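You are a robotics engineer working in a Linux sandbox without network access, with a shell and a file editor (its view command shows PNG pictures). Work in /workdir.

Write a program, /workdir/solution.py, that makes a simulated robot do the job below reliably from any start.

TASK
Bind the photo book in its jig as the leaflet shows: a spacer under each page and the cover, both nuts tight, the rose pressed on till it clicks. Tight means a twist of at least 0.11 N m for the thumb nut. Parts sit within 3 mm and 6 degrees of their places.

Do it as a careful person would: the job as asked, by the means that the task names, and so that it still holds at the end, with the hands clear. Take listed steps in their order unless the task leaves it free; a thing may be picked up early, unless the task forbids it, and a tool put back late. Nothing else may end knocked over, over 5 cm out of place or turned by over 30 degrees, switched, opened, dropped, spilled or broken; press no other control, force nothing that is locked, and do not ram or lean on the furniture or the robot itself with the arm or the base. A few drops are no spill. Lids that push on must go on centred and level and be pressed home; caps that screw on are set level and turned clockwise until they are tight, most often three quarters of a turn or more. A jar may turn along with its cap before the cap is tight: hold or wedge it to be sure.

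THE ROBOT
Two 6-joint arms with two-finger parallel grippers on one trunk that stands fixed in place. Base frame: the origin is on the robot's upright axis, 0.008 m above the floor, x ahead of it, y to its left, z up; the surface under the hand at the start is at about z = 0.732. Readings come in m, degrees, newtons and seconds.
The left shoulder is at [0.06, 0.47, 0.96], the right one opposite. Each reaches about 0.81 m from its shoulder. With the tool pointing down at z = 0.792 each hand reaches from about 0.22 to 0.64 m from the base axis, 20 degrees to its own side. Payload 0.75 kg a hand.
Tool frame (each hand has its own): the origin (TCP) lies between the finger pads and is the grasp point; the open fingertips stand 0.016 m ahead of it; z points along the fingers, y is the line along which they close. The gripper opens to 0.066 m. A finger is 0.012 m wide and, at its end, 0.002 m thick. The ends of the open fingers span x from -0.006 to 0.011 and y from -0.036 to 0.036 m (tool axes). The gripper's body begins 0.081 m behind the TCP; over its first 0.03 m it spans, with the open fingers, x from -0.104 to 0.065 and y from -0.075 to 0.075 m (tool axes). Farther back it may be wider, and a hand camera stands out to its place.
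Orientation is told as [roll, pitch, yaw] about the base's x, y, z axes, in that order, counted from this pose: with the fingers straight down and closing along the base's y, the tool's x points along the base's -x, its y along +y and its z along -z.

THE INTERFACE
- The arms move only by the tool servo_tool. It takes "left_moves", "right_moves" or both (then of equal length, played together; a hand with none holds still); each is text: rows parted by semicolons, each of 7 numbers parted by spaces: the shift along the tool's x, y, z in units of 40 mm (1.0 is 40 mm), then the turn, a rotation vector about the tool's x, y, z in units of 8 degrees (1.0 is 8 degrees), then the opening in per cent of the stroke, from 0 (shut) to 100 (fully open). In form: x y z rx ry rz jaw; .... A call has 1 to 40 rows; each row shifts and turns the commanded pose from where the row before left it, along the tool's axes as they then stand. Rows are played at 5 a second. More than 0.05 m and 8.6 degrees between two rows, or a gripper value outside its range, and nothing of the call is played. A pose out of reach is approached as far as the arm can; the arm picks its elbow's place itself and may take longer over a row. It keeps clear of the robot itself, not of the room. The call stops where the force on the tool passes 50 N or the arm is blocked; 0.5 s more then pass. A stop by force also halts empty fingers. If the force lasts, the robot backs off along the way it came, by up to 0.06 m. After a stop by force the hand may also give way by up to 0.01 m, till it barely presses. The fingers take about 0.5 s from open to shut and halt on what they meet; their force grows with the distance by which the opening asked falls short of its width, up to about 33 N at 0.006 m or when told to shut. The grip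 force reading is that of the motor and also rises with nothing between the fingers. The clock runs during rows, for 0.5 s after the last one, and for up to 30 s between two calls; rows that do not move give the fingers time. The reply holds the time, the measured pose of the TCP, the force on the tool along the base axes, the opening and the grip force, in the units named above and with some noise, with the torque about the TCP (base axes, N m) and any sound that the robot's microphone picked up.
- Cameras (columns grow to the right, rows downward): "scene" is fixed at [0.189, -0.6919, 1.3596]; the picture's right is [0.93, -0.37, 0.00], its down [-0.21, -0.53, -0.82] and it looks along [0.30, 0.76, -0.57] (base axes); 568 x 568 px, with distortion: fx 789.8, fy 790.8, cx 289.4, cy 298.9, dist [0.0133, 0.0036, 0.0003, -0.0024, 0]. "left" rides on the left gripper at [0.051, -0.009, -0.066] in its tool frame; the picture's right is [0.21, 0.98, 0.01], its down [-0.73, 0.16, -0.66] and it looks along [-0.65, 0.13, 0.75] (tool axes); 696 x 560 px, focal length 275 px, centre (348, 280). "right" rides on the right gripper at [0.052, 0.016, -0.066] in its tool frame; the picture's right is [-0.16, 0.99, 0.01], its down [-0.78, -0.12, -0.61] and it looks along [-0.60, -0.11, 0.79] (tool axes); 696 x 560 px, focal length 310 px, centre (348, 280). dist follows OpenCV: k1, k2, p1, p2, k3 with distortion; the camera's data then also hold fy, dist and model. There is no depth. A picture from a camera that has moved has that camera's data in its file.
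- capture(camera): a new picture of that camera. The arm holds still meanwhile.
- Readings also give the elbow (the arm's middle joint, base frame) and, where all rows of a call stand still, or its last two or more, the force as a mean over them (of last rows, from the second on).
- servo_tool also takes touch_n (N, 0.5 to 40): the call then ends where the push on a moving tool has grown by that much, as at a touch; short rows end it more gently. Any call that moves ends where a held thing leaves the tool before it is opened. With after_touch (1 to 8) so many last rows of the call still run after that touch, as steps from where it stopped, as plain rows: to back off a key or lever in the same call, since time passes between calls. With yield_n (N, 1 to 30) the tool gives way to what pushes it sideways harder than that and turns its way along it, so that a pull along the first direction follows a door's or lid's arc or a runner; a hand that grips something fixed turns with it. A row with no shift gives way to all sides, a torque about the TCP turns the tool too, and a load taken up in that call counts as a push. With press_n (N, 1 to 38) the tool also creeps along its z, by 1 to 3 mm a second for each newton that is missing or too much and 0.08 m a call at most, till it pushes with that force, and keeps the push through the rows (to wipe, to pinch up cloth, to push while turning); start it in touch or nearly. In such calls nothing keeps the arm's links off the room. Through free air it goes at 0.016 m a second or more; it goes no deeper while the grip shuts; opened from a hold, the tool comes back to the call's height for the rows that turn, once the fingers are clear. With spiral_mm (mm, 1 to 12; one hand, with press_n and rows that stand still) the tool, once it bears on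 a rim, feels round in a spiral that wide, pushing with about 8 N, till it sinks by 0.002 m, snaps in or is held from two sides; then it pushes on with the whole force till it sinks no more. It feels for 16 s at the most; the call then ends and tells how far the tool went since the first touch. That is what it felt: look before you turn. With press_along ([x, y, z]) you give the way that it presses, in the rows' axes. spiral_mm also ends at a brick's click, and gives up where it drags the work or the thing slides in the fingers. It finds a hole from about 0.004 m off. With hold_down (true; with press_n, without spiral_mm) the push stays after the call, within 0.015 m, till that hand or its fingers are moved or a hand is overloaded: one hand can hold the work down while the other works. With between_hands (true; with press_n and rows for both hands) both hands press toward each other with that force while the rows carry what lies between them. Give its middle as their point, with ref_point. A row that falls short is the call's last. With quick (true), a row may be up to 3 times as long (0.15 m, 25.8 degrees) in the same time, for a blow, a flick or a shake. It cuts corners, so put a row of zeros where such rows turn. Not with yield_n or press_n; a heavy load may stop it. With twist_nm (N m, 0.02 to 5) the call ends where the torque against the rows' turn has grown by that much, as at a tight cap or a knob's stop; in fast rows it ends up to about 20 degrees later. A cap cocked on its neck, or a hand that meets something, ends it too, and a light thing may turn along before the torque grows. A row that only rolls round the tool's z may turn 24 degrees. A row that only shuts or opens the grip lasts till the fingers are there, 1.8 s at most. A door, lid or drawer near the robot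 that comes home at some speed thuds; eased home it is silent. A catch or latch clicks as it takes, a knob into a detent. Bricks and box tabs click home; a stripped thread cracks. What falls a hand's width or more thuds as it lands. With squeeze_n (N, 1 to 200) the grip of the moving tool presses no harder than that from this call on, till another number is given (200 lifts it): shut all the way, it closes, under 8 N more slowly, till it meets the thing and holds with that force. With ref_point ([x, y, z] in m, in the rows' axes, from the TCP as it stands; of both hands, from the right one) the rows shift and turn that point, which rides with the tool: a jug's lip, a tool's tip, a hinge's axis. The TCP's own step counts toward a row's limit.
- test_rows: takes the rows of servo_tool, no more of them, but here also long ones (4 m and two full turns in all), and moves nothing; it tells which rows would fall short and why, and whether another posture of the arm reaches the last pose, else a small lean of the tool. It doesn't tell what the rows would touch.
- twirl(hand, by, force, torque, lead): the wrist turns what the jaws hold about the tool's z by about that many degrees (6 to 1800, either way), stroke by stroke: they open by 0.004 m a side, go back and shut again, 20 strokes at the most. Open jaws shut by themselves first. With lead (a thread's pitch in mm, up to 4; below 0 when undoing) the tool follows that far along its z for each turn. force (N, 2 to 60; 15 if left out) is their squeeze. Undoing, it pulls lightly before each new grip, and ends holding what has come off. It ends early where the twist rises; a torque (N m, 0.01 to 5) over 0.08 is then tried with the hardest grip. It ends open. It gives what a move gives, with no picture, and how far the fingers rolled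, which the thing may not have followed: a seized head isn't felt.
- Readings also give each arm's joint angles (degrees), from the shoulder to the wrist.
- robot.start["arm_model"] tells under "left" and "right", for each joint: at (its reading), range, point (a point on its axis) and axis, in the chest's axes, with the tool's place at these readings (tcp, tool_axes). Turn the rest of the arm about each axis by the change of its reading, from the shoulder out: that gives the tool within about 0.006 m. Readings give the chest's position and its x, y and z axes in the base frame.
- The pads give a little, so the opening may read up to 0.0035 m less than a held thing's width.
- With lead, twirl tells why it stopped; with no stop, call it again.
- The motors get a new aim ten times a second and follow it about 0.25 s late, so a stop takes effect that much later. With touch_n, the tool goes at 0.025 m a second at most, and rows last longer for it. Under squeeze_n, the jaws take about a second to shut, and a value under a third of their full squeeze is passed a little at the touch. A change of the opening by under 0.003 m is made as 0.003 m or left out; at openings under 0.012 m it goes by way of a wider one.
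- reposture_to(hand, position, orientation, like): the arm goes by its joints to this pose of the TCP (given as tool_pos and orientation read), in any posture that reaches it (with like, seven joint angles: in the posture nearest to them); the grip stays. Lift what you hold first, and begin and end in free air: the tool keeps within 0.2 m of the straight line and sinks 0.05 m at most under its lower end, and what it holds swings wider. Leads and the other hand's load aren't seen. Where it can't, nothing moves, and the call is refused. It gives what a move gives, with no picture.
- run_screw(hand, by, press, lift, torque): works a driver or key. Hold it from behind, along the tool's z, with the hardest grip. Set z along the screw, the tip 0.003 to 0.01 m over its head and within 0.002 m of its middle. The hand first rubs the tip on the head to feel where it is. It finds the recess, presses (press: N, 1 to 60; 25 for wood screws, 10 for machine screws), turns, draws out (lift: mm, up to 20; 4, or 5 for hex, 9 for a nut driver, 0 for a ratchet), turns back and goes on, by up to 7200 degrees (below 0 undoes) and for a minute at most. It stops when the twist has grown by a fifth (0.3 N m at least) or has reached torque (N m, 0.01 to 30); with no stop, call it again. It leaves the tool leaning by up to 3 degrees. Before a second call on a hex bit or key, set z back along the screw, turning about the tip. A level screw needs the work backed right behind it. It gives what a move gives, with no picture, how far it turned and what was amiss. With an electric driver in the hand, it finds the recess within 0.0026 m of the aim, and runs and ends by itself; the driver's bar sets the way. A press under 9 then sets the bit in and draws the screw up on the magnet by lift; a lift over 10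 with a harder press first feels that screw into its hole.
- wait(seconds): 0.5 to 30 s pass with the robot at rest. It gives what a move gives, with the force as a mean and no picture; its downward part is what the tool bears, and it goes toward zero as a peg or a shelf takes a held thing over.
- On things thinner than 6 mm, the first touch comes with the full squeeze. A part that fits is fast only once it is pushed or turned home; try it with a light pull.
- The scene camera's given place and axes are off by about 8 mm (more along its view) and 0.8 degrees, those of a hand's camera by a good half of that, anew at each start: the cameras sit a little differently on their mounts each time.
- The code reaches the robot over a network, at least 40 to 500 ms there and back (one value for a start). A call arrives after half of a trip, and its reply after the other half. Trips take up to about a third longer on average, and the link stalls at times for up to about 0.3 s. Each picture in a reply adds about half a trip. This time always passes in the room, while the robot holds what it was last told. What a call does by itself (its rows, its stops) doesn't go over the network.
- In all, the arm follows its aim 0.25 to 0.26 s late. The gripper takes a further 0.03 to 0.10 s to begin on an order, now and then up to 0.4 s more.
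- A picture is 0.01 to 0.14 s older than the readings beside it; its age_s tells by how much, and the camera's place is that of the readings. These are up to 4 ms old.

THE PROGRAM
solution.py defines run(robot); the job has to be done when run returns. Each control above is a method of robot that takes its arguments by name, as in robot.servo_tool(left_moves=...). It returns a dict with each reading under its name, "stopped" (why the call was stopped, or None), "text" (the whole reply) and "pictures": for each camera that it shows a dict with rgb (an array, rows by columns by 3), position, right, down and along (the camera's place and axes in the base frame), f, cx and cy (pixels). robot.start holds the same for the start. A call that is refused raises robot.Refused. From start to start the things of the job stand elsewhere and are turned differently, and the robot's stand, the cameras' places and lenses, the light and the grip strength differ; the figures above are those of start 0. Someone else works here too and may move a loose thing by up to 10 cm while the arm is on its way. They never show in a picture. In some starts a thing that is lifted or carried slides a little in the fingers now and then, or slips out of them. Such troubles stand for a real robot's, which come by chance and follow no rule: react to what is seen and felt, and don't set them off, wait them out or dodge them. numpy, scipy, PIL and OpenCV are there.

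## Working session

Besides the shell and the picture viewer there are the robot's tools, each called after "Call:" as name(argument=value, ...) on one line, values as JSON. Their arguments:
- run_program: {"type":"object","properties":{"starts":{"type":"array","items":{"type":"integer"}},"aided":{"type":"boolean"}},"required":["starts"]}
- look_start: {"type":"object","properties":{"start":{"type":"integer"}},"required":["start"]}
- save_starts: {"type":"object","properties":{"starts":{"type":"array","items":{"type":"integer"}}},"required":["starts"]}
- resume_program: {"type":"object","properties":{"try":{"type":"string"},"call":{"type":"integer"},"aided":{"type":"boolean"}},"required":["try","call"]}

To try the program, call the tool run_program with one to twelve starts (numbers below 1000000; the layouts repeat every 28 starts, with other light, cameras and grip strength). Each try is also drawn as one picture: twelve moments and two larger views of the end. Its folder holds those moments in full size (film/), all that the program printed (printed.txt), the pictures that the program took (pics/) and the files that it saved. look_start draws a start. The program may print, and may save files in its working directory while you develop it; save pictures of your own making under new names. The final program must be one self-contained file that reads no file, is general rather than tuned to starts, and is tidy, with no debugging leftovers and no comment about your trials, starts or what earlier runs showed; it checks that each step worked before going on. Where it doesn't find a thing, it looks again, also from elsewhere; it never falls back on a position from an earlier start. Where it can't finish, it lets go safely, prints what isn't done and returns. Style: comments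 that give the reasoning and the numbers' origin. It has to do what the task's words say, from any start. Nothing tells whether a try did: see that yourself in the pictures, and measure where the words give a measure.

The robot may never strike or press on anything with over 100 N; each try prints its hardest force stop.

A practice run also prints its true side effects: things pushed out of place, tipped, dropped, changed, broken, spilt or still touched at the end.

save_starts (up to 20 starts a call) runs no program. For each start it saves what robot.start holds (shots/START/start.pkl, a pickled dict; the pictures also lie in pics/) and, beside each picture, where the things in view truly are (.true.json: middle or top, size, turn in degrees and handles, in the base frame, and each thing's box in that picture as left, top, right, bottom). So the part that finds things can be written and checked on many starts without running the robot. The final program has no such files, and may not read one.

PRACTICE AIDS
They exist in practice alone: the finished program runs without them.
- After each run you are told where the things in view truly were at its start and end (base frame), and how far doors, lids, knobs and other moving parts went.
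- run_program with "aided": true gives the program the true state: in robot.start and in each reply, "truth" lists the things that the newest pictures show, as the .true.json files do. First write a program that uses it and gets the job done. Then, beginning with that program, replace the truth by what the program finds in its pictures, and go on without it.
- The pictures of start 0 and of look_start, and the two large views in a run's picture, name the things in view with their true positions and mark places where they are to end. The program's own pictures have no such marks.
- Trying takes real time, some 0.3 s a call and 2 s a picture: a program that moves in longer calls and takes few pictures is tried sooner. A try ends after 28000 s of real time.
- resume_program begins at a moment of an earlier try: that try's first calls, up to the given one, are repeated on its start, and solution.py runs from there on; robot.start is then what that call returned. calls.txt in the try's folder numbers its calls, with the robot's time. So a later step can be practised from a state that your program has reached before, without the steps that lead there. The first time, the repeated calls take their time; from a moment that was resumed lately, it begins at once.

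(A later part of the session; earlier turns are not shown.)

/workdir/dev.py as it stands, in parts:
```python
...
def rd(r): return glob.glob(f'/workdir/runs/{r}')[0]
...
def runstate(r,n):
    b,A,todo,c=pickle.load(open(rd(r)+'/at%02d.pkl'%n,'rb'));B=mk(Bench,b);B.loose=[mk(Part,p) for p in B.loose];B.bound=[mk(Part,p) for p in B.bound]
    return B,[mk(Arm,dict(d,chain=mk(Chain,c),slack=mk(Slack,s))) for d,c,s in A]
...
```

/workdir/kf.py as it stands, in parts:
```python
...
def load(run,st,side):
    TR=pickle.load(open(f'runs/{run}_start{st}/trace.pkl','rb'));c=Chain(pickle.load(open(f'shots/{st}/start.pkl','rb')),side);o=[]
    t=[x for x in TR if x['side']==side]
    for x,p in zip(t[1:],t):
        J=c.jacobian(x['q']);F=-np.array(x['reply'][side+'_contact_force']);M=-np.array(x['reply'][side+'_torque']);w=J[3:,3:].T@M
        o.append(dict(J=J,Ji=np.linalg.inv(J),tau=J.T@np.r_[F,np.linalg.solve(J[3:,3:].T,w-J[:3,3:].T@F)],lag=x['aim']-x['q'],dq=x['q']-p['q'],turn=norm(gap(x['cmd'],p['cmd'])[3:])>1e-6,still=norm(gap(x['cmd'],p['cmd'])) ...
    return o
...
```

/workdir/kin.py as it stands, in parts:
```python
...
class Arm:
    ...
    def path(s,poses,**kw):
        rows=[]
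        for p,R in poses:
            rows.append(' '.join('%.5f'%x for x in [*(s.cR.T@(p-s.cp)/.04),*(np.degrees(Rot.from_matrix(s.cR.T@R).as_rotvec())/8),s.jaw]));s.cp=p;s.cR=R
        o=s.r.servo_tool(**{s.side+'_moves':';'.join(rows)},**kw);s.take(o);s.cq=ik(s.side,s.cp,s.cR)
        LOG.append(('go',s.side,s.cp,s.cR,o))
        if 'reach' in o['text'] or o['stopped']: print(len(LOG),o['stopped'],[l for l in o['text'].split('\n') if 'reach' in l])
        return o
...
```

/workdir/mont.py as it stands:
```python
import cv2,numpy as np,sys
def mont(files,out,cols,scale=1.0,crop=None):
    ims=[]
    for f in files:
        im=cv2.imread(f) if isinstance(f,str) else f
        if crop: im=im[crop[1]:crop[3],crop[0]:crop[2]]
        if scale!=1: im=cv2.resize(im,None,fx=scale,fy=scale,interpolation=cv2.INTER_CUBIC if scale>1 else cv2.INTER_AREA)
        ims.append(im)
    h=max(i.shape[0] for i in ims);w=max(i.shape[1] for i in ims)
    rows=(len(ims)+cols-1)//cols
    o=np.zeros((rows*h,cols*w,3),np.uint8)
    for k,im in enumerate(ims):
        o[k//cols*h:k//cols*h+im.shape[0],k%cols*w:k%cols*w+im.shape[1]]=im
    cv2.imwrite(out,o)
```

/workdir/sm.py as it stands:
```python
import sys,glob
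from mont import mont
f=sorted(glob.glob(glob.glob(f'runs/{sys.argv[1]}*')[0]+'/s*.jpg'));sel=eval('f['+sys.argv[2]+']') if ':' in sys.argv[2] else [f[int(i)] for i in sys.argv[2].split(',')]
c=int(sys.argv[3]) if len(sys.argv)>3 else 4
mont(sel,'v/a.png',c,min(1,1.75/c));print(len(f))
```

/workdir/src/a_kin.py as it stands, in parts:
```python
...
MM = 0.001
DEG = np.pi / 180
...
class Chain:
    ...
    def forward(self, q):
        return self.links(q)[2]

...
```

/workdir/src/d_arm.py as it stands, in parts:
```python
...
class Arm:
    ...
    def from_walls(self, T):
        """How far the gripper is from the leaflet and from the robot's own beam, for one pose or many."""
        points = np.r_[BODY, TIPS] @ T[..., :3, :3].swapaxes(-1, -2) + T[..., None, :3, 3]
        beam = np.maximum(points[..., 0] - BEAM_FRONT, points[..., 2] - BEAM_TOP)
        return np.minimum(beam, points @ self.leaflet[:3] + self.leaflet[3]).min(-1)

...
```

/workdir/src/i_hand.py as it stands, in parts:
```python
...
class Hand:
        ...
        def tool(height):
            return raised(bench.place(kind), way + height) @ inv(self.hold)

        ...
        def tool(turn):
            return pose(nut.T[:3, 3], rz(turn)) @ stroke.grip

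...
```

```bash
cd /workdir && awk '$1>=96' runs/031_start17/log.txt | cut -c1-220 | head -70; python sm.py 031_start17 97,99,101,103,105,107,108,111 4
```

```text
 96     book [ 0.39 -0.28  0.03 -0.02  0.01 -0.03] q0.89
 96     posts [-0.02 -0.01  0.01] q0.83 0.48
 96     see nut [-1.01  0.85 -0.09  0.13 -0.06 -0.  ] z51.34 q0.94
 97     book [-0.12  0.08 -0.03 -0.01 -0.    0.05] q0.92
 97     posts [0.12 0.4  0.17] q0.75 0.48
 98 tighten left tilt 0 span 335 t 637.3
 98     see nut [ 0.09 -0.11 -0.18  0.01 -0.01 -0.  ] z51.18 q0.93
 99     see nut [-0.09  0.16 -0.12 -0.01 -0.13 -0.  ] z51.05 q0.88
100     book [-0.06 -0.1  -0.19 -0.02 -0.   -0.06] q0.94
100     posts [0. 0. 0.] q0.00 0.02
101       home 5 [ 0.06 -0.35  0.53  0.24  0.2   0.28]
101     stroke [ 1  0 -1  1 -5 -5  1 -1 -5 -1  0 -2 -1 -3] lv0.8 lo [-0.6 -1.2 -0.7  0.1 -0. ] hi [1.  0.3 1.3 0.9 0.5] op15.5 proud 3.8
101     see nut [-0.5  -0.48 -0.28  0.2  -0.2   0.  ] z50.75 q0.91
102     book [-0.97  0.07  0.01 -0.01  0.01  0.31] q0.90
102     posts [0. 0. 0.] q0.00 0.02
103       home 4 [-0.23  0.47  0.31 -0.02  0.04  0.38]
103     stroke [ 1  2 -3  2  0 -2  1  0 -4 -2 -3  0  2 -5] lv1.3 lo [ 0.5 -0.9 -1.8  0.3  0.3] hi [1.8 1.6 0.4 1.8 0.7] op16.1 proud 3.5
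103     see nut [ 1.25 -0.01 -0.53  0.13 -0.22  0.  ] z50.18 q0.90
104     book [ 0.17 -0.05  0.09 -0.01  0.01 -0.83] q0.90
104     posts [0. 0. 0.] q0.00 0.02
105       home 1 [-0.08  0.54 -0.34 -0.06  0.11 -0.32]
105     stroke [-1  0 -2 -2  0 -1  0 -4 -3  1  0  1 -1  1] lv-0.3 lo [-1.  -0.2 -0.5  0.2  0.4] hi [1.5 1.5 5.5 2.7 1.8] op15.5 proud 3.0
105     see nut [-0.1   0.62 -0.88  0.05 -0.25  0.  ] z49.24 q0.90
106     book [-0.62 -0.06  0.27  0.01 -0.01  0.14] q0.95
106     posts [0. 0. 0.] q0.00 0.02
107       nohome [-0.34  0.92 -2.45  0.24  0.19  0.18]
107     stroke [-1  3  0  1  1 -1  1  1 -2  2  5  3 -1 -3] lv-2.7 lo [-2.1 -1.4 -0.2  0.9  0.5] hi [2.4 2.3 5.8 2.9 1.6] op16.7 proud 2.1
107     see nut [-0.49 -1.02  0.07  0.25  5.74  9.3 ] z49.31 q0.90
108     book [ 0.05  0.15 -0.1  -0.01 -0.   -0.45] q0.32
109   TROUBLE tighten the book does not lie as it did
109 tighten left tilt 0 span 335 t 825.5
109     see nut [-0.37  0.35 -0.81 -0.16  4.32  3.11] z48.44 q0.92
110     see nut [ 0.41 -0.5   0.51  1.05  4.99  2.46] z48.99 q0.96
111     book [ 0.58  0.2   0.06  0.   -0.   -0.75] q0.32
112   TROUBLE tighten the book does not lie as it did
112 tighten left tilt 0 span 335 t 832.9
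112     see nut [-0.58  0.53 -0.83  1.03  5.69 -0.83] z48.10 q0.93
113     see nut [ 0.7  -0.47  1.43 -1.06  4.23 -2.56] z49.64 q0.89
114     book [-0.28 -0.06  0.09  0.01  0.    0.57] q0.29
115   TROUBLE tighten the book does not lie as it did
115 tighten left tilt 0 span 335 t 840.4
115     see nut [-0.37  0.09 -1.2   0.28  3.65  2.89] z48.35 q0.93
116     see nut [-0.04  0.03  0.36 -0.16  4.28 -1.72] z48.74 q0.91
117     book [ 0.36  0.23  0.03  0.   -0.01 -0.82] q0.32
118   TROUBLE tighten the book does not lie as it did
118
```

View /workdir/v/a.png

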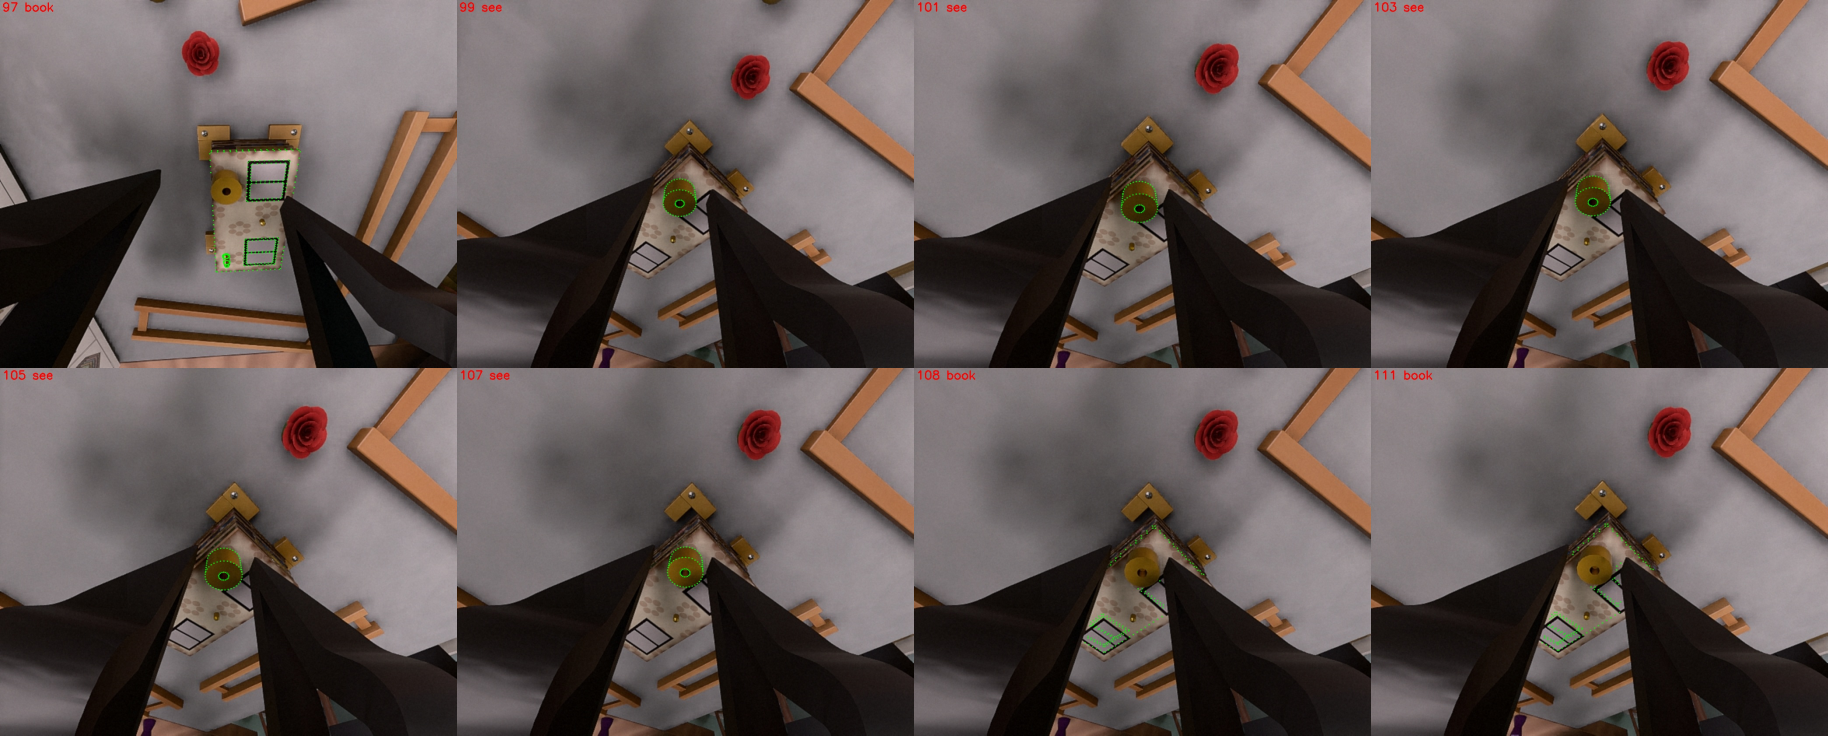

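```bash
cd /workdir && cat tq.py; python tq.py 031_start17 725 826 | cut -c1-200
```

```text
from dev import *
r=sys.argv[1];t0,t1=map(float,sys.argv[2:4]);TR=pickle.load(open(rd(r)+'/trace.pkl','rb'));B,A=runstate(sys.argv[4] if len(sys.argv)>4 else r,0);A={a.side:a for a in A};ref=None
for e in TR:
    if t0<=e['reply']['t']<=t1:
        a=A[e['side']];a.q=e['q'];a.reply=e['reply'];T=a.T
        print('%6.1f'%e['reply']['t'],'%2d'%e['n'],'op%2.0f'%(e['reply'][a.side+'_opening']/MM),'q',(a.q[2:]/DEG).round(),'lag',((e['aim']-e['q'])/DEG)[3:],'tq',a.torques(),'F',a.reply[a.side+'_contact_force'])
 735.3 43 op29 q [  37.   -0.   82. -169.] lag [-0.04 -1.   -0.57] tq [-0.1  -2.15 -0.72 -0.03  0.03 -0.02] F [3.7, -3.6, -3.4]
 736.6  2 op29 q [  37.   -0.   81. -169.] lag [ 0.02 -1.03 -0.39] tq [ 0.04 -1.91 -0.22 -0.02 -0.18 -0.  ] F [8.5, -9.0, -2.3]
 737.7  1 op16 q [  37.   -0.   81. -169.] lag [ 0.04 -0.84 -0.22] tq [ 0.16 -0.57  1.05 -0.02 -0.33 -0.04] F [15.1, -16.1, 0.7]
 739.3  5 op16 q [  37.   -0.   82. -145.] lag [-0.08 -1.05  0.32] tq [ 0.25  1.43 -0.77 -0.07  0.4   0.02] F [-17.8, 18.0, 0.4]
 741.0  5 op16 q [  36.   -0.   82. -121.] lag [-0.12 -0.19  0.13] tq [-0.16  3.2   0.81  0.    0.04  0.04] F [-8.5, 9.2, 4.7]
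 742.7  5 op16 q [ 35.  -0.  83. -98.] lag [-0.1  -0.34  0.33] tq [ 0.25  2.56  2.22 -0.09 -0.3   0.02] F [11.7, -12.9, 5.7]
 744.4  5 op16 q [ 35.  -0.  83. -74.] lag [-0.03 -0.5   0.37] tq [ 0.88  0.5   0.93 -0.06  0.01  0.02] F [6.5, -9.0, 1.4]
 746.0  5 op16 q [ 33.  -0.  84. -50.] lag [-0.14 -0.93  0.2 ] tq [-0.27  2.99  2.67 -0.08 -0.31  0.03] F [16.1, -16.3, 6.7]
 747.7  5 op16 q [ 32.  -0.  86. -26.] lag [-0.19 -1.47  0.31] tq [ 0.08  0.77  0.38  0.1  -0.37  0.03] F [2.1, -2.5, 2.1]
 749.3  5 op15 q [30. -0. 86. -2.] lag [-0.06 -1.63  0.21] tq [-0.45  3.5   1.07  0.06 -0.14  0.03] F [-7.8, 9.2, 5.5]
 751.0  5 op15 q [29.  0. 87. 22.] lag [-0.12 -1.17  0.04] tq [-0.02  1.8  -0.15 -0.02  0.4  -0.01] F [-18.1, 19.1, 1.0]
 752.6  5 op15 q [28.  0. 88. 46.] lag [-0.08 -1.04  0.36] tq [0.62 2.01 0.02 0.01 0.38 0.01] F [-18.7, 18.1, 1.4]
 754.4  5 op15 q [27.  0. 89. 70.] lag [-0.26 -1.4   0.32] tq [-0.22  2.99  0.73  0.11  0.46  0.04] F [-16.8, 18.1, 3.0]
 756.1  5 op15 q [25.  0. 90. 94.] lag [-0.15 -1.35  0.36] tq [ 0.2   0.48 -0.33  0.01  0.54  0.03] F [-15.8, 16.1, -1.3]
 757.7  5 op16 q [ 26.   0.  90. 118.] lag [-0.11 -0.72  0.2 ] tq [0.32 1.47 0.17 0.03 0.61 0.04] F [-16.1, 16.1, 0.3]
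 759.4  5 op16 q [ 26.   0.  89. 142.] lag [-0.08 -0.66  0.07] tq [-0.38 -0.21  0.84 -0.   -0.15  0.03] F [18.5, -18.7, 1.2]
 761.0  5 op16 q [ 22.   0.  92. 166.] lag [-0.05 -2.65  0.12] tq [ 0.17  0.68 -0.12 -0.06  0.41  0.05] F [-15.9, 16.3, -0.7]
 762.1  1 op29 q [ 25.   0.  90. 166.] lag [-0.12 -1.1   0.17] tq [0.18 0.37 0.5  0.14 0.39 0.01] F [2.1, -2.7, 0.1]
 776.9 43 op29 q [  37.   -0.   82. -169.] lag [-0.09 -0.27 -0.2 ] tq [-0.19 -3.8  -0.4  -0.13 -0.02  0.03] F [15.7, -16.1, -5.4]
 778.2  2 op29 q [  37.   -0.   82. -169.] lag [-0.06 -0.39 -0.2 ] tq [-0.02 -4.34 -0.36 -0.11  0.25 -0.01] F [17.3, -18.1, -6.6]
 779.3  2 op29 q [  37.   -0.   82. -169.] lag [-0.06 -0.46 -0.16] tq [-0.23 -3.83 -0.68 -0.11  0.28 -0.  ] F [11.5, -11.5, -6.2]
 780.4  2 op29 q [  37.   -0.   82. -169.] lag [-0.1  -0.8  -0.14] tq [ 0.09 -4.61 -0.2  -0.1  -0.32 -0.03] F [23.0, -24.3, -5.7]
 781.5  2 op29 q [  37.   -0.   81. -169.] lag [-0.12 -0.62 -0.11] tq [-0.38 -2.44  0.17 -0.09 -0.34 -0.03] F [16.3, -16.1, -2.5]
 782.5  2 op29 q [  37.   -0.   81. -169.] lag [-0.14 -0.35 -0.15] tq [-0.39 -4.56 -0.39 -0.06  0.32 -0.02] F [17.9, -17.8, -7.1]
 783.6  1 op16 q [  38.   -0.   81. -169.] lag [-0.08 -0.5  -0.1 ] tq [-0.19 -0.61  0.49  0.05  0.44 -0.02] F [6.1, -5.9, -1.4]
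 785.3  5 op16 q [  36.    0.   83. -146.] lag [-0.35 -0.63  0.39] tq [-0.66  1.46 -0.51 -0.    0.43  0.02] F [-14.7, 17.0, 0.7]
 787.0  5 op16 q [  35.    0.   83. -122.] lag [-0.21 -0.2   0.3 ] tq [-0.31  1.52 -0.42 -0.04  0.23  0.07] F [-14.1, 15.4, 1.2]
 788.6  5 op16 q [ 33.   0.  84. -98.] lag [-0.15 -0.54  0.39] tq [-0.54  0.54 -0.05 -0.22 -0.07  0.03] F [-2.8, 4.2, 0.8]
 790.4  5 op16 q [ 32.   1.  85. -74.] lag [-0.16 -0.61 -0.01] tq [ 0.02  2.58  2.26 -0.1  -0.07  0.04] F [12.9, -13.7, 5.3]
 792.0  5 op17 q [ 31.   1.  86. -50.] lag [-0.02 -1.25  0.23] tq [-0.65  0.67 -0.65 -0.03  0.47  0.05] F [-15.3, 17.7, -0.9]
 793.7  5 op16 q [ 30.   0.  86. -26.] lag [ 0.02 -0.78  0.03] tq [ 0.32  4.18  1.25 -0.11  0.29  0.03] F [-13.7, 13.7, 5.6]
 795.4  5 op16 q [30.  1. 87. -2.] lag [-0.17 -1.04  0.42] tq [-0.22  0.46  0.4   0.06 -0.38  0.04] F [5.4, -5.3, 1.8]
 797.1  5 op16 q [30.  1. 87. 22.] lag [-0.09 -0.19  0.36] tq [ 0.63  1.96  0.78 -0.1   0.22  0.04] F [-5.3, 4.0, 2.6]
 798.8  5 op16 q [29.  1. 88. 46.] lag [-0.04 -1.32  0.34] tq [ 0.1   1.39 -0.12 -0.07  0.25  0.02] F [-14.1, 14.7, 0.8]
 800.4  5 op16 q [28.  1. 88. 69.] lag [-0.11 -0.89  0.47] tq [-0.17  3.03  0.81 -0.16  0.03  0.06] F [-10.9, 11.9, 4.2]
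 802.1  5 op16 q [27.  1. 89. 93.] lag [-0.21 -0.92  0.28] tq [-0.03  1.56  0.14 -0.14  0.56  0.08] F [-15.1, 16.0, 0.6]
 803.7  5 op17 q [ 27.   1.  89. 117.] lag [-0.09 -0.21  0.58] tq [-0.02  1.3   1.71  0.    0.03  0.06] F [17.4, -18.6, 3.3]
 805.4  5 op17 q [ 27.   1.  89. 141.] lag [ 0.08 -1.28  0.32] tq [-0.18  0.94  0.09  0.19  0.42  0.03] F [-9.5, 10.5, 0.2]
 807.1  5 op17 q [ 26.   1.  90. 165.] lag [ 0.09 -0.09  0.58] tq [ 0.39  2.49  2.11  0.36 -0.2   0.01] F [16.3, -18.5, 5.6]
 808.1  1 op30 q [ 25.   1.  91. 166.] lag [ 0.02 -1.42 -0.1 ] tq [ 0.61  3.18  0.92 -0.08  0.34  0.05] F [-16.6, 16.1, 3.7]
 822.9 43 op30 q [  37.   -0.   81. -169.] lag [-0.   -0.5  -0.17] tq [ 0.12 -3.41  0.01  0.   -0.24 -0.03] F [18.4, -19.5, -4.0]
 825.5  8 op30 q [  35.   -0.   85. -169.] lag [-0.01 -1.3  -0.03] tq [ 0.3  -4.05 -1.76  0.1   0.29  0.  ] F [1.0, -1.8, -7.2]
```

```bash
cd /workdir && for s in 11 15 42; do echo == $s; grep 'stroke\|tighten\|twist' runs/031_start$s/log.txt | sed 's/  */ /g; s/stroke \[[^]]*\]//' | cut -c1-200; done
```

```text
== 11
122 tighten right tilt 0 span 335 t 793.2
125  lv0.8 lo [-1.1 -1.5 -0.8 -0.6 -0.1] hi [ 1.2 0.2 -0.1 0. 1.3] op16.8 proud 3.9
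127  lv-0.6 lo [-0.7 -0.3 -0.2 -0.1 0.2] hi [-0.2 -0.1 0.1 0.5 0.5] op17.2 proud 3.4
129  lv1.2 lo [-2.8 -0.6 -1. -0.2 -0.4] hi [-0.2 2.3 -0.1 0. 1.3] op16.4 proud 2.7
131  lv1.2 lo [-2.5 -2.4 -0.6 -0.6 -0.5] hi [ 0.9 -0.4 0.1 0.2 1.1] op16.8 proud 2.1
133  lv-1.1 lo [-2.4 -1.7 -0.4 -1.2 -0. ] hi [-0. -0.3 0.5 0. 2.5] op16.0 proud 2.1
135  lv-1.2 lo [-1. -1. -0.8 -0.3 0. ] hi [0.2 0.8 0.2 0.4 0.7] op17.2 proud 1.7
137  lv1.1 lo [-0.6 0.5 -1.1 0.1 -1.5] hi [ 0.5 1.2 -0.1 1. -0.4] op17.2 proud 0.9
139 twist 0.168 proud 0.13
150 tighten right tilt 0 span 335 t 1135.0
152  lv1.5 lo [-0.7 -0.1 -0.8 -0.2 -0.4] hi [ 0.9 1. -0.1 0.3 1. ] op16.4 proud 5.0
153  lv-0.9 lo [-1.3 0.1 -0.2 -1.4 0.4] hi [ 0.4 1.5 3.1 -0.1 2.9] op17.2 proud 4.3
154  lv0.4 lo [-1.6 -0.2 -1.1 -0.6 -0.1] hi [0.2 1.7 2.6 0.1 1.7] op16.4 proud 3.0
155  lv-0.7 lo [-1.6 -0.9 -0.4 -0.7 0.1] hi [-0.3 2.2 1.5 -0.1 1.8] op17.2 proud 2.4
156  lv-1.0 lo [-0.8 0. 0.2 -0.3 0.2] hi [-0.5 0.7 1.1 -0.1 0.4] op16.0 proud 1.6
157  lv-1.1 lo [-1.3 -1.5 -0.1 -0.8 -0.2] hi [0.3 0.2 1.2 0.1 1. ] op17.2 proud 0.6
158 twist 0.156 proud 0.16
== 15
103 tighten right tilt 0 span 335 t 806.0
106  lv-0.2 lo [-1.5 -0.8 -0.7 -0.6 0.1] hi [ 0.8 0.9 0. -0.2 0.9] op16.1 proud 5.5
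108  lv-0.1 lo [-1.1 -0.9 -0.7 -0.2 -0.2] hi [ 0.1 0.7 -0.2 0.1 0.3] op16.9 proud 4.7
110  lv-1.4 lo [-1.3 -0.9 -0.5 -0.3 -0.8] hi [ 0.3 1. 1.7 0.4 -0.1] op16.3 proud 4.5
112  lv1.3 lo [-0.6 0.6 -1.1 -0.2 -0.4] hi [ 0.5 1.3 -0.3 0.3 -0.1] op16.1 proud 3.6
114  lv1.1 lo [-1.8 -0.5 -1. -0.6 -0.6] hi [ 0.1 1.4 -0.1 -0. 0.9] op17.3 proud 2.7
116  lv1.4 lo [-1.2 -0.2 -1.1 -0.2 -0.4] hi [ 0.6 1.3 -0.2 0.3 0. ] op15.9 proud 2.1
118  lv1.1 lo [-0.7 -0.1 -0.9 -0.3 -0. ] hi [ 0.3 0.4 -0.2 0.1 0.2] op17.1 proud 1.4
120  lv-0.2 lo [-0.6 -0.8 -0. 0.1 0. ] hi [-0.5 -0.1 0.3 0.2 0.1] op16.3 proud 0.5
122 twist 0.161 proud -0.10
135 tighten right tilt 0 span 335 t 1257.2
137  lv0.6 lo [-0.3 0. -0.9 -0.3 -0.6] hi [0.8 0.9 0.3 0.3 0.2] op16.1 proud 5.4
138  lv-0.7 lo [-1.7 -1.7 -0.8 -0.3 -0.7] hi [0.1 0.9 2. 0.5 0.2] op17.1 proud 4.9
139  lv-0.3 lo [-2.1 -1.1 -0.8 -1. -0.1] hi [-0.5 0.7 0.1 0. 2.4] op16.1 proud 4.0
140  lv1.2 lo [-0.8 0. -1.4 -0.2 -0.3] hi [0.1 0.4 0.1 0.1 0.1] op17.1 proud 3.4
141  lv0.0 lo [-1.2 -0.9 -0.7 -0.2 -0.4] hi [0.3 0.8 2.5 0.1 0.9] op16.1 proud 2.4
142  lv0.6 lo [-1.3 -0.6 -1. -0. -0.7] hi [ 0.1 -0. -0.1 0.7 -0. ] op16.9 proud 1.6
143  lv2.0 lo [-0.8 -1. -1.4 0.3 -1.4] hi [ 1.4 1.2 -0.2 1. -0.1] op16.1 proud 1.0
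144  lv0.7 lo [ 0.3 -1.3 -0.4 0.2 -1. ] hi [ 0.8 -0.3 -0.1 0.5 -0.5] op15.9 proud 0.4
145 twist 0.151 proud -0.37
== 42
106 tighten right tilt 5 span 135 t 589.7
109  lv1.1 lo [ 0.4 0.2 -1.7 -1.4 0.3] hi [ 1.6 0.9 -0.8 -0.7 0.8] op16.0 proud 4.2
111  lv1.9 lo [ 0.5 -0.3 -0.7 -2.2 0.3] hi [ 1.4 0.2 0.4 -0.8 1.1] op16.0 proud 4.2
113  lv1.1 lo [-1.5 -0.2 -0.8 -1.9 0.3] hi [-0.5 1.5 0.8 -0.6 1.2] op16.0 proud 3.6
115  lv3.0 lo [ 0.3 0.1 -0.8 -1.1 0. ] hi [ 0.7 1. -0.4 -0.5 1.2] op16.0 proud 3.4
117  lv1.2 lo [-1.2 -0.6 -0.7 -1.1 0.2] hi [ 0.2 0.4 0.6 -0.3 1.2] op16.0 proud 3.5
119  lv-0.8 lo [-1.1 -0.2 -0.8 -0.5 -0.2] hi [0.6 0.8 0.4 0. 0.2] op16.0 proud 3.0
121  lv3.0 lo [ 0.7 -0.1 -0.6 -0.1 -0.4] hi [ 1.2 0.5 -0.1 0.5 -0.2] op16.0 proud 2.5
123  lv2.8 lo [ 0.4 0.1 -1.1 0.1 0.2] hi [ 0.9 0.3 -0.8 0.5 0.5] op16.0 proud 2.4
125  lv0.4 lo [-1.5 0.1 -0.7 -0.3 0.2] hi [-0.6 0.7 -0.1 -0.1 0.7] op16.0 proud 1.7
127  lv1.1 lo [-1. -0.6 -0.6 0.2 0.1] hi [ 0.1 -0.1 -0.1 0.7 0.5] op16.0 proud 1.6
129  lv1.0 lo [ 0.2 -0.2 -1.5 0. 0.1] hi [ 1.1 0.5 -0.9 0.8 0.3] op16.0 proud 1.5
131  lv-3.2 lo [-1.6 -0.6 0.1 0.5 -0.3] hi [-0. 0.3 1.1 0.9 0.4] op16.0 proud 1.2
133  lv1.4 lo [-0.4 -1.3 -0.6 0. -0.2] hi [ 0.1 0.5 -0.1 0.3 0. ] op16.0 proud 0.9
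135  lv1.2 lo [-0.3 -0.1 -1.2 -0.1 0.4] hi [ 0.6 0.5 -0.8 0.4 0.6] op16.0 proud 0.5
137  lv0.0 lo [ 0.1 -0.7 -0.2 0.1 -0.2] hi [0.8 1.5 0.1 0.6 0.1] op16.0 proud 0.3
139  lv-1.3 lo [-2.6 -0.8 -0.3 -0.4 -0.3] hi [-1.2 -0.5 0.5 0. 0.4] op16.0 proud 0.0
141  lv-0.1 lo [-0.6 -1.1 -1.9 -0.9 0.1] hi [-0.2 -0.7 -1.6 -0.4 0.4] op16.0 proud -0.4
143 twist 0.248 proud -0.37
151 tighten left tilt 10 span 140 t 707.7
153  lv2.8 lo [-0.1 -1.4 -0.8 0.3 -0.6] hi [ 1.7 -0. -0. 1.9 -0.2] op17.0 proud 3.2
154  lv-6.2 lo [-2. 0.2 0.1 0.9 0.5] hi [1.4 2.4 2.3 3.4 1.9] op16.0 proud 2.9
155  lv1.4 lo [-0.6 -1.4 -1. 0.5 -0.7] hi [ 0.7 -0.6 -0.6 1.3 0.1] op16.0 proud 2.8
156  lv-0.4 lo [-0.6 -0.1 -0.6 0.7 -0.2] hi [0.7 1.4 0.2 1.5 0.2] op16.0 proud 2.5
157  lv3.1 lo [-0.4 -0.5 -2.4 0.3 -0.6] hi [ 0.5 -0.2 -1.8 0.7 0.1] op16.0 proud 2.2
158  lv0.8 lo [-0.4 -0.9 -0.7 0.2 -0.9] hi [ 0.8 -0.4 -0.2 0.8 -0.2] op16.0 proud 1.8
159  lv1.4 lo [-1.5 -0.6 -1.1 0.2 -0.9] hi [ 0.8 -0. -0.2 0.5 -0.2] op16.0 proud 1.3
160  lv2.3 lo [-0.9 0. -2.4 0.1 -1.1] hi [ 0.5 0.5 -2. 0.5 0.1] op16.0 proud 1.2
161  lv0.6 lo [-0.8 0.3 -0.3 -0.6 -1.2] hi [-0.3 1. 0.3 -0. -0.3] op16.0 proud 0.8
162  lv1.7 lo [-0.9 0. -0.4 -0.2 -1.5] hi [-0.4 0.2 0. 0.3 -0.5] op16.0 proud 0.7
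163  lv0.3 lo [-0.6 -0.6 -0.5 -0.2 -0.8] hi [ 0.7 -0.4 -0.1 0.1 -0.2] op16.0 proud 0.2
164  lv-0.8 lo [-0.7 -0.7 -0.2 0.1 -0.7] hi [ 0.5 -0.1 0.3 0.9 -0.3] op16.0 proud -0.2
165  lv-1.4 lo [-1.1 -0.2 -0.4 0.4 -0.4] hi [-0.3 0.5 0.1 1.3 0. ] op16.0 proud -0.3
166  lv0.0 lo [-0.9 -0.3 -0.5 -0.2 -1.5] hi [ 0.4 0.5 0.2 0.1 -0.6] op16.0 proud -0.4
167  lv0.1 lo [-1. -0.5 -0.7 0.2 -0.7] hi [ 0.6 0. 0.1 1.5 -0.2] op16.0 proud -0.9
168  lv2.1 lo [ 1.2 -0.8 -0.9 -0.6 -0.7] hi [ 1.6 -0.2 -0.2 -0.3 -0.2] op16.0 proud -1.1
169 twist 0.160 proud -0.86
```

```bash
cd /workdir; awk '$1>=176' runs/031_start5/log.txt | sed 's/  */ /g' | cut -c1-200 | head -50; python sm.py 031_start5 179,182,183,185,88,89 3
```

```text
176 see nut [ 0.1 0.4 -0.2 -0.05 0.1 -0. ] z53.34 q0.91
177 book [ 0.05 -0.12 0.12 0.03 0.02 0.52] q0.97
177 posts [0. 0. 0.] q0.00 0.02
178 tighten left tilt 0 span 335 t 793.7
178 see nut [ 0.19 -0.12 -0.53 0.25 0.01 0. ] z52.65 q0.93
179 see nut [ 0.16 0.17 -0.13 0.33 0. 0. ] z52.51 q0.94
180 book [ 0.57 0.19 0.11 -0.02 0.03 -0.06] q0.95
180 home 2 [ 0.46 -0.27 1.08 0.26 0.2 0.01]
180 stroke [ 1 0 2 -4 -1 -1 -1 0 -1 -2 2 -2 5 2] lv1.1 lo [ 0.4 -0.6 -0.5 0.5 0.4] hi [2.1 0.8 0.7 1.7 1.1] op15.6 proud 5.2
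180 see nut [-0.54 0.11 -0.55 0.43 0.01 0. ] z51.93 q0.93
181 book [ 0.04 0.37 -0.04 -0.02 0.03 0.18] q0.98
181 home 1 [-0.11 0.32 -0.75 0.18 0.15 0.06]
181 stroke [-2 3 -2 0 1 0 1 -2 4 2 4 3 0 1] lv-0.7 lo [-0.9 -0.9 -0.7 0.4 0.2] hi [1.5 1.2 1.6 2.3 0.8] op16.8 proud 4.7
181 see nut [ 0.11 -0.47 -0.6 0.4 -0.01 0. ] z51.30 q0.94
182 book [ 0. -0.08 0.13 -0.02 0.02 -0.2 ] q0.93
182 home 1 [ 0.18 0.67 0.48 0.03 -0.17 0.18]
182 stroke [ 0 5 -1 0 0 -1 3 2 1 0 -1 2 1 -4] lv-0.5 lo [-1.1 0.2 -0.7 0.1 -0.1] hi [1.1 0.9 3.2 1.7 1.2] op15.6 proud 4.1
182 see nut [-0.09 0.04 -0.83 0.15 0.12 0. ] z50.41 q0.96
183 book [ 0.04 -0.06 -0.02 -0.03 0.02 0.04] q0.95
183 nohome [-1.95 1.45 -3.1 0.51 0.57 -0.15]
183 TROUBLE tighten a pose is out of the left arm's reach
183 ALSO a pose is out of the left arm's reach
183 tighten left tilt 0 span 335 t 1587.0
183 see nut [-7.93 1.72 4.1 0.98 0.05 -6.55] z54.75 q0.95
184 see nut [-0.14 0.04 0.56 0.06 0.37 0. ] z55.34 q0.95
185 book [-0.27 0.25 0.01 -0. 0. 0.38] q0.17
186 TROUBLE tighten the book does not lie as it did
186 tighten left tilt 0 span 335 t 1604.7
186 see nut [0.15 0.05 0.06 0.21 0.16 0. ] z55.40 q0.96
187 see nut [ 0.03 -0.04 -0.09 0.19 0.26 0. ] z55.31 q0.94
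188 book [-0.2 0.06 0.02 0. -0. 0.64] q0.18
189 TROUBLE tighten the book does not lie as it did
189 tighten left tilt 0 span 335 t 1612.0
189 see nut [-0.12 -0.28 0.07 0.22 0.12 0. ] z55.38 q0.94
190 see nut [ 0.07 0.32 -0.18 0.43 0.23 0. ] z55.19 q0.94
191 book [-0.22 0.25 0.26 -0. 0. 1.07] q0.18
192 TROUBLE tighten the book does not lie as it did
192
```

View /workdir/v/a.png

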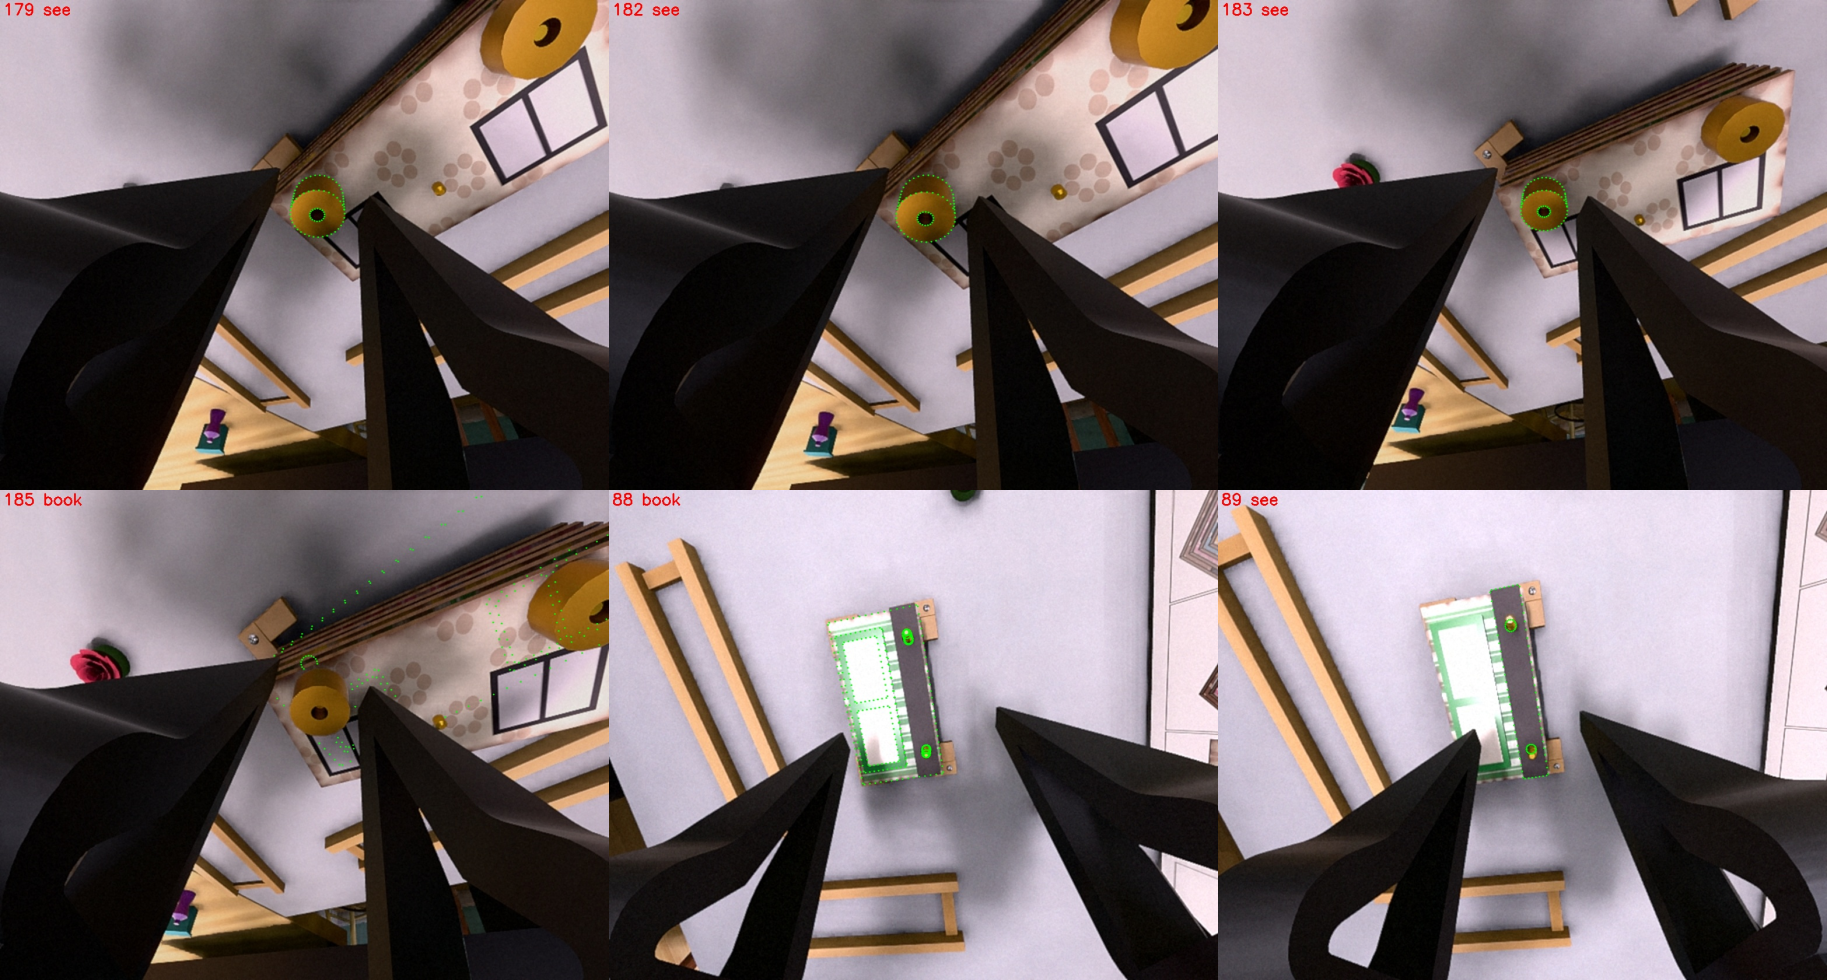

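```bash
cd /workdir && grep -n 'SAVED at08' runs/031_start16/log.txt; awk '/SAVED at08/{f=1} f' runs/031_start16/log.txt | sed 's/  */ /g' | grep -v 'book\|posts' | cut -c1-150 | head -24; head -16 runs/031_start16/log.txt | grep spacer; awk '/SAVED at08/{print $1}' runs/031_start16/log.txt
```

```text
379:121 SAVED at08 call 583 t 1038.8
121 SAVED at08 call 583 t 1038.8
121 spacer right cost 12.7 STOP [ 371.68 -109.51 744.15] tilt 25 u 26 t 867.7
121 see spacer [ 0.26 0.09 -0.41 -0.58 0.14 -0.02] z0.15 q0.97
122 see spacer [-0.39 0.15 -0.33 -0.68 -0.07 0.03] z-0.18 q0.93
123 home 1 [ 0.16 0.53 -1.37 0.17 -0.11 -0.32]
123 nohome [ 1.51 1. 2.8 -0. -0.12 -0.12]
123 TROUBLE mount the fingers did not get down beside the part
123 spacer right cost 13.1 STOP [ 371.54 -109.26 743.41] tilt 25 u 26 t 1068.0
123 see spacer [-0.03 0.04 -0.27 -0.63 -0.36 0.04] z-0.45 q0.95
124 see spacer [ 0.14 -0.37 0.44 -0.81 0.43 -0.1 ] z-0.01 q0.95
125 home 1 [-0.23 -0.79 -1.44 0.49 -0.29 -0.06]
125 nohome [-0.44 -1.14 1.81 -0.08 0.41 -0.16]
125 TROUBLE mount the fingers did not get down beside the part
125 spacer right cost 13.7 STOP [ 371.66 -109.59 743.58] tilt 25 u 26 t 1086.0
125 see spacer [ 0.29 0.36 0.03 -0.61 0.22 -0.01] z0.02 q0.98
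126 see spacer [-0.14 -0.27 -0.07 -0.82 -0.22 0.06] z-0.05 q0.95
127 home 2 [ 0.45 0.01 -1.14 0.52 0.25 -0.17]
127 nohome [ 0.84 0.66 1.89 -0.13 0.35 -0.05]
127 TROUBLE mount the fingers did not get down beside the part
127 spacer right cost 13.3 STOP [ 371.8 -109.5 743.54] tilt 25 u 36 t 1105.8
127 see spacer [-0.27 0.18 -0.06 -0.19 -0.08 0. ] z-0.11 q0.97
128 see spacer [ 0.06 -0.08 0.03 0.43 -0.04 -0.05] z-0.08 q0.94
129 home 2 [-0.09 -0.03 -0.38 -0.82 0.38 0.41]
129 nohome [ 1.95 0.89 2.12 -0.1 -0.31 -0.12]
  0     spacer [364.5  107.14 751.31] -0 0
  0     spacer [367.47  24.38 752.59] 166 1
  0     spacer [ 371.68 -109.51  744.15] -0 5
  0     spacer [384.87 -39.82 753.37] 18 0
  0     spacer [357.11 -10.82 753.02] 5 0
121
```

```bash
cd /workdir && grep 'tighten\|TROUB\|ALSO\|twist\|cost\|HEARD' runs/031_start8/log.txt | sed 's/  */ /g' | cut -c1-130; grep -B7 'did not get down' runs/031_start8/log.txt | sed 's/  */ /g'
```

```text
 0 spacer left cost 10.3 [368.44 85.57 747.31] tilt 35 u 37 t 136.4
 8 pink left cost 2.0 [545.35 180.85 744.98] tilt 30 u -35 t 212.6
 18 spacer right cost 17.0 [412.41 -95.16 747.21] tilt 35 u -55 t 153.0
 26 blue right cost 3.7 [ 460.79 -234.12 747.5 ] tilt 30 u 35 t 360.5
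 45 spacer right cost 9.1 [405.5 -42.3 747.23] tilt 35 u -46 t 484.4
 46 TROUBLE mount the right arm stopped short: out of reach
 46 spacer right cost 12.1 [405.5 -42.3 747.23] tilt 35 u -46 t 501.7
 47 TROUBLE mount the right arm stopped short: out of reach
 47 spacer right cost 14.7 [405.5 -42.3 747.23] tilt 35 u -46 t 526.7
 50 TROUBLE mount the fingers did not get down beside the part
 50 spacer right cost 12.9 [405.72 -37.7 747.57] tilt 35 u -46 t 575.2
 61 yellow right cost 5.3 [ 537.36 -208.9 746.62] tilt 30 u 35 t 705.0
 71 spacer left cost 21.9 STOP [392.81 40.35 747.21] tilt 15 u 23 t 278.8
 76 spacer left cost 4.5 [310.89 219.81 738.07] tilt 35 u -37 t 831.1
 84 green left cost 1.6 [374.65 188.49 746.78] tilt 30 u -26 t 913.2
128 TROUBLE mount the part did not go on
130 green left cost 2.6 [377.17 189.74 747.19] tilt 30 u -26 t 1144.7
149 spacer left cost 5.9 [387.78 25.67 746.82] tilt 35 u -27 t 1259.0
157 cover left cost 1.3 [465.9 190.67 745.74] tilt 30 u -26 t 1341.3
172 nut right cost 7.2 [594.3 -69.78 744.38] tilt 25 u -4 t 785.1
180 tighten right tilt 25 span 60 t 1500.0
253 twist 0.184 proud -1.63
253 nut left cost 4.0 [563.76 98.77 744.38] tilt 20 u -1 t 1423.0
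264 tighten left tilt 25 span 70 t 2191.4
 47 spacer right cost 14.7 [405.5 -42.3 747.23] tilt 35 u -46 t 526.7
 47 book [-0.31 0.06 0.09 -0. 0.01 -0.01] q0.80
 47 posts [ 0.09 -0. 0.17] q0.81 1.36
 48 see spacer [ 0.18 4.45 0.05 -0.28 -0.27 -0.67] z10.85 q0.93
 49 see spacer [0.04 0.15 0.29 0. 0.17 0.04] z11.16 q0.89
 50 home 3 [-0.46 0.1 -0.14 -0.23 0.23 0.04]
 50 nohome [ 0.37 1.06 1.91 -0.08 -0.21 0.07]
 50 TROUBLE mount the fingers did not get down beside the part
```

```bash
cd /workdir && cat > t.py <<'E'
from dev import *
TR=pickle.load(open(rd('031_start8')+'/trace.pkl','rb'));B,A=runstate('031_start8',0);A={a.side:a for a in A}
for i,e in enumerate(TR):
    if 'out of reach' in e['reply']['text']:
        for e in TR[i-1:i+2]:
            a=A[e['side']];print(e['reply']['t'],e['n'],'q',e['q']/DEG,'cmd',e['aim']/DEG,a.chain.tool(e['q'])[:3,3]/MM,'walls',a.from_walls(a.chain.tool(e['q']))/MM, a.from_walls(a.chain.forward(e['q']))/MM)
            print([l for l in e['reply']['text'].split('\n') if not l.startswith(('t:','left','right','chest'))])
E
python t.py; python - <<'E'
import sys;sys.path.insert(0,'/workdir')
from mont import mont
mont(['/workdir/runs/031_start16/s%03d.jpg'%i for i in (121,122,123)]+['/workdir/runs/031_start8/s%03d.jpg'%i for i in (45,48,49)],'/workdir/v/a.png',3,.55)
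E
```

```text
489.3 7 q [ 31.73  61.56  39.59  35.62  63.37 108.98] cmd [ 31.53  61.32  40.31  35.95  62.8  108.35] [555.28 -42.28 824.32] walls 145.77907148326162 147.12730662808613
[]
501.7 46 q [ 66.48  19.01 125.75 -39.94  55.   -40.08] cmd [ 66.48  19.01 125.75 -39.94  55.   -40.08] [ 275.93 -240.31  812.35] walls -35.17039892004689 -34.924952738140725
[]
515.4 35 q [ 31.94  63.86  36.83  36.1   64.75 108.7 ] cmd [ 31.71  62.34  38.24  35.7   63.79 108.44] [552.96 -38.02 815.19] walls 141.48760720250303 142.85806955265375
[]
515.4 35 q [ 31.94  63.86  36.83  36.1   64.75 108.7 ] cmd [ 31.71  62.34  38.24  35.7   63.79 108.44] [552.96 -38.02 815.19] walls 141.48760720250303 142.85806955265375
[]
526.7 46 q [ 62.49  17.67 129.42 -29.81  59.78 -27.76] cmd [ 62.49  17.67 129.42 -29.81  59.78 -27.76] [ 251.93 -293.47  808.95] walls -26.538461577932964 -29.245698628017653
[]
539.7 33 q [ 32.07  64.35  35.3   36.08  65.73 108.72] cmd [ 31.65  62.41  38.08  35.57  64.13 108.34] [552.75 -35.58 818.45] walls 142.37138042023057 143.81166379988966
[]
```

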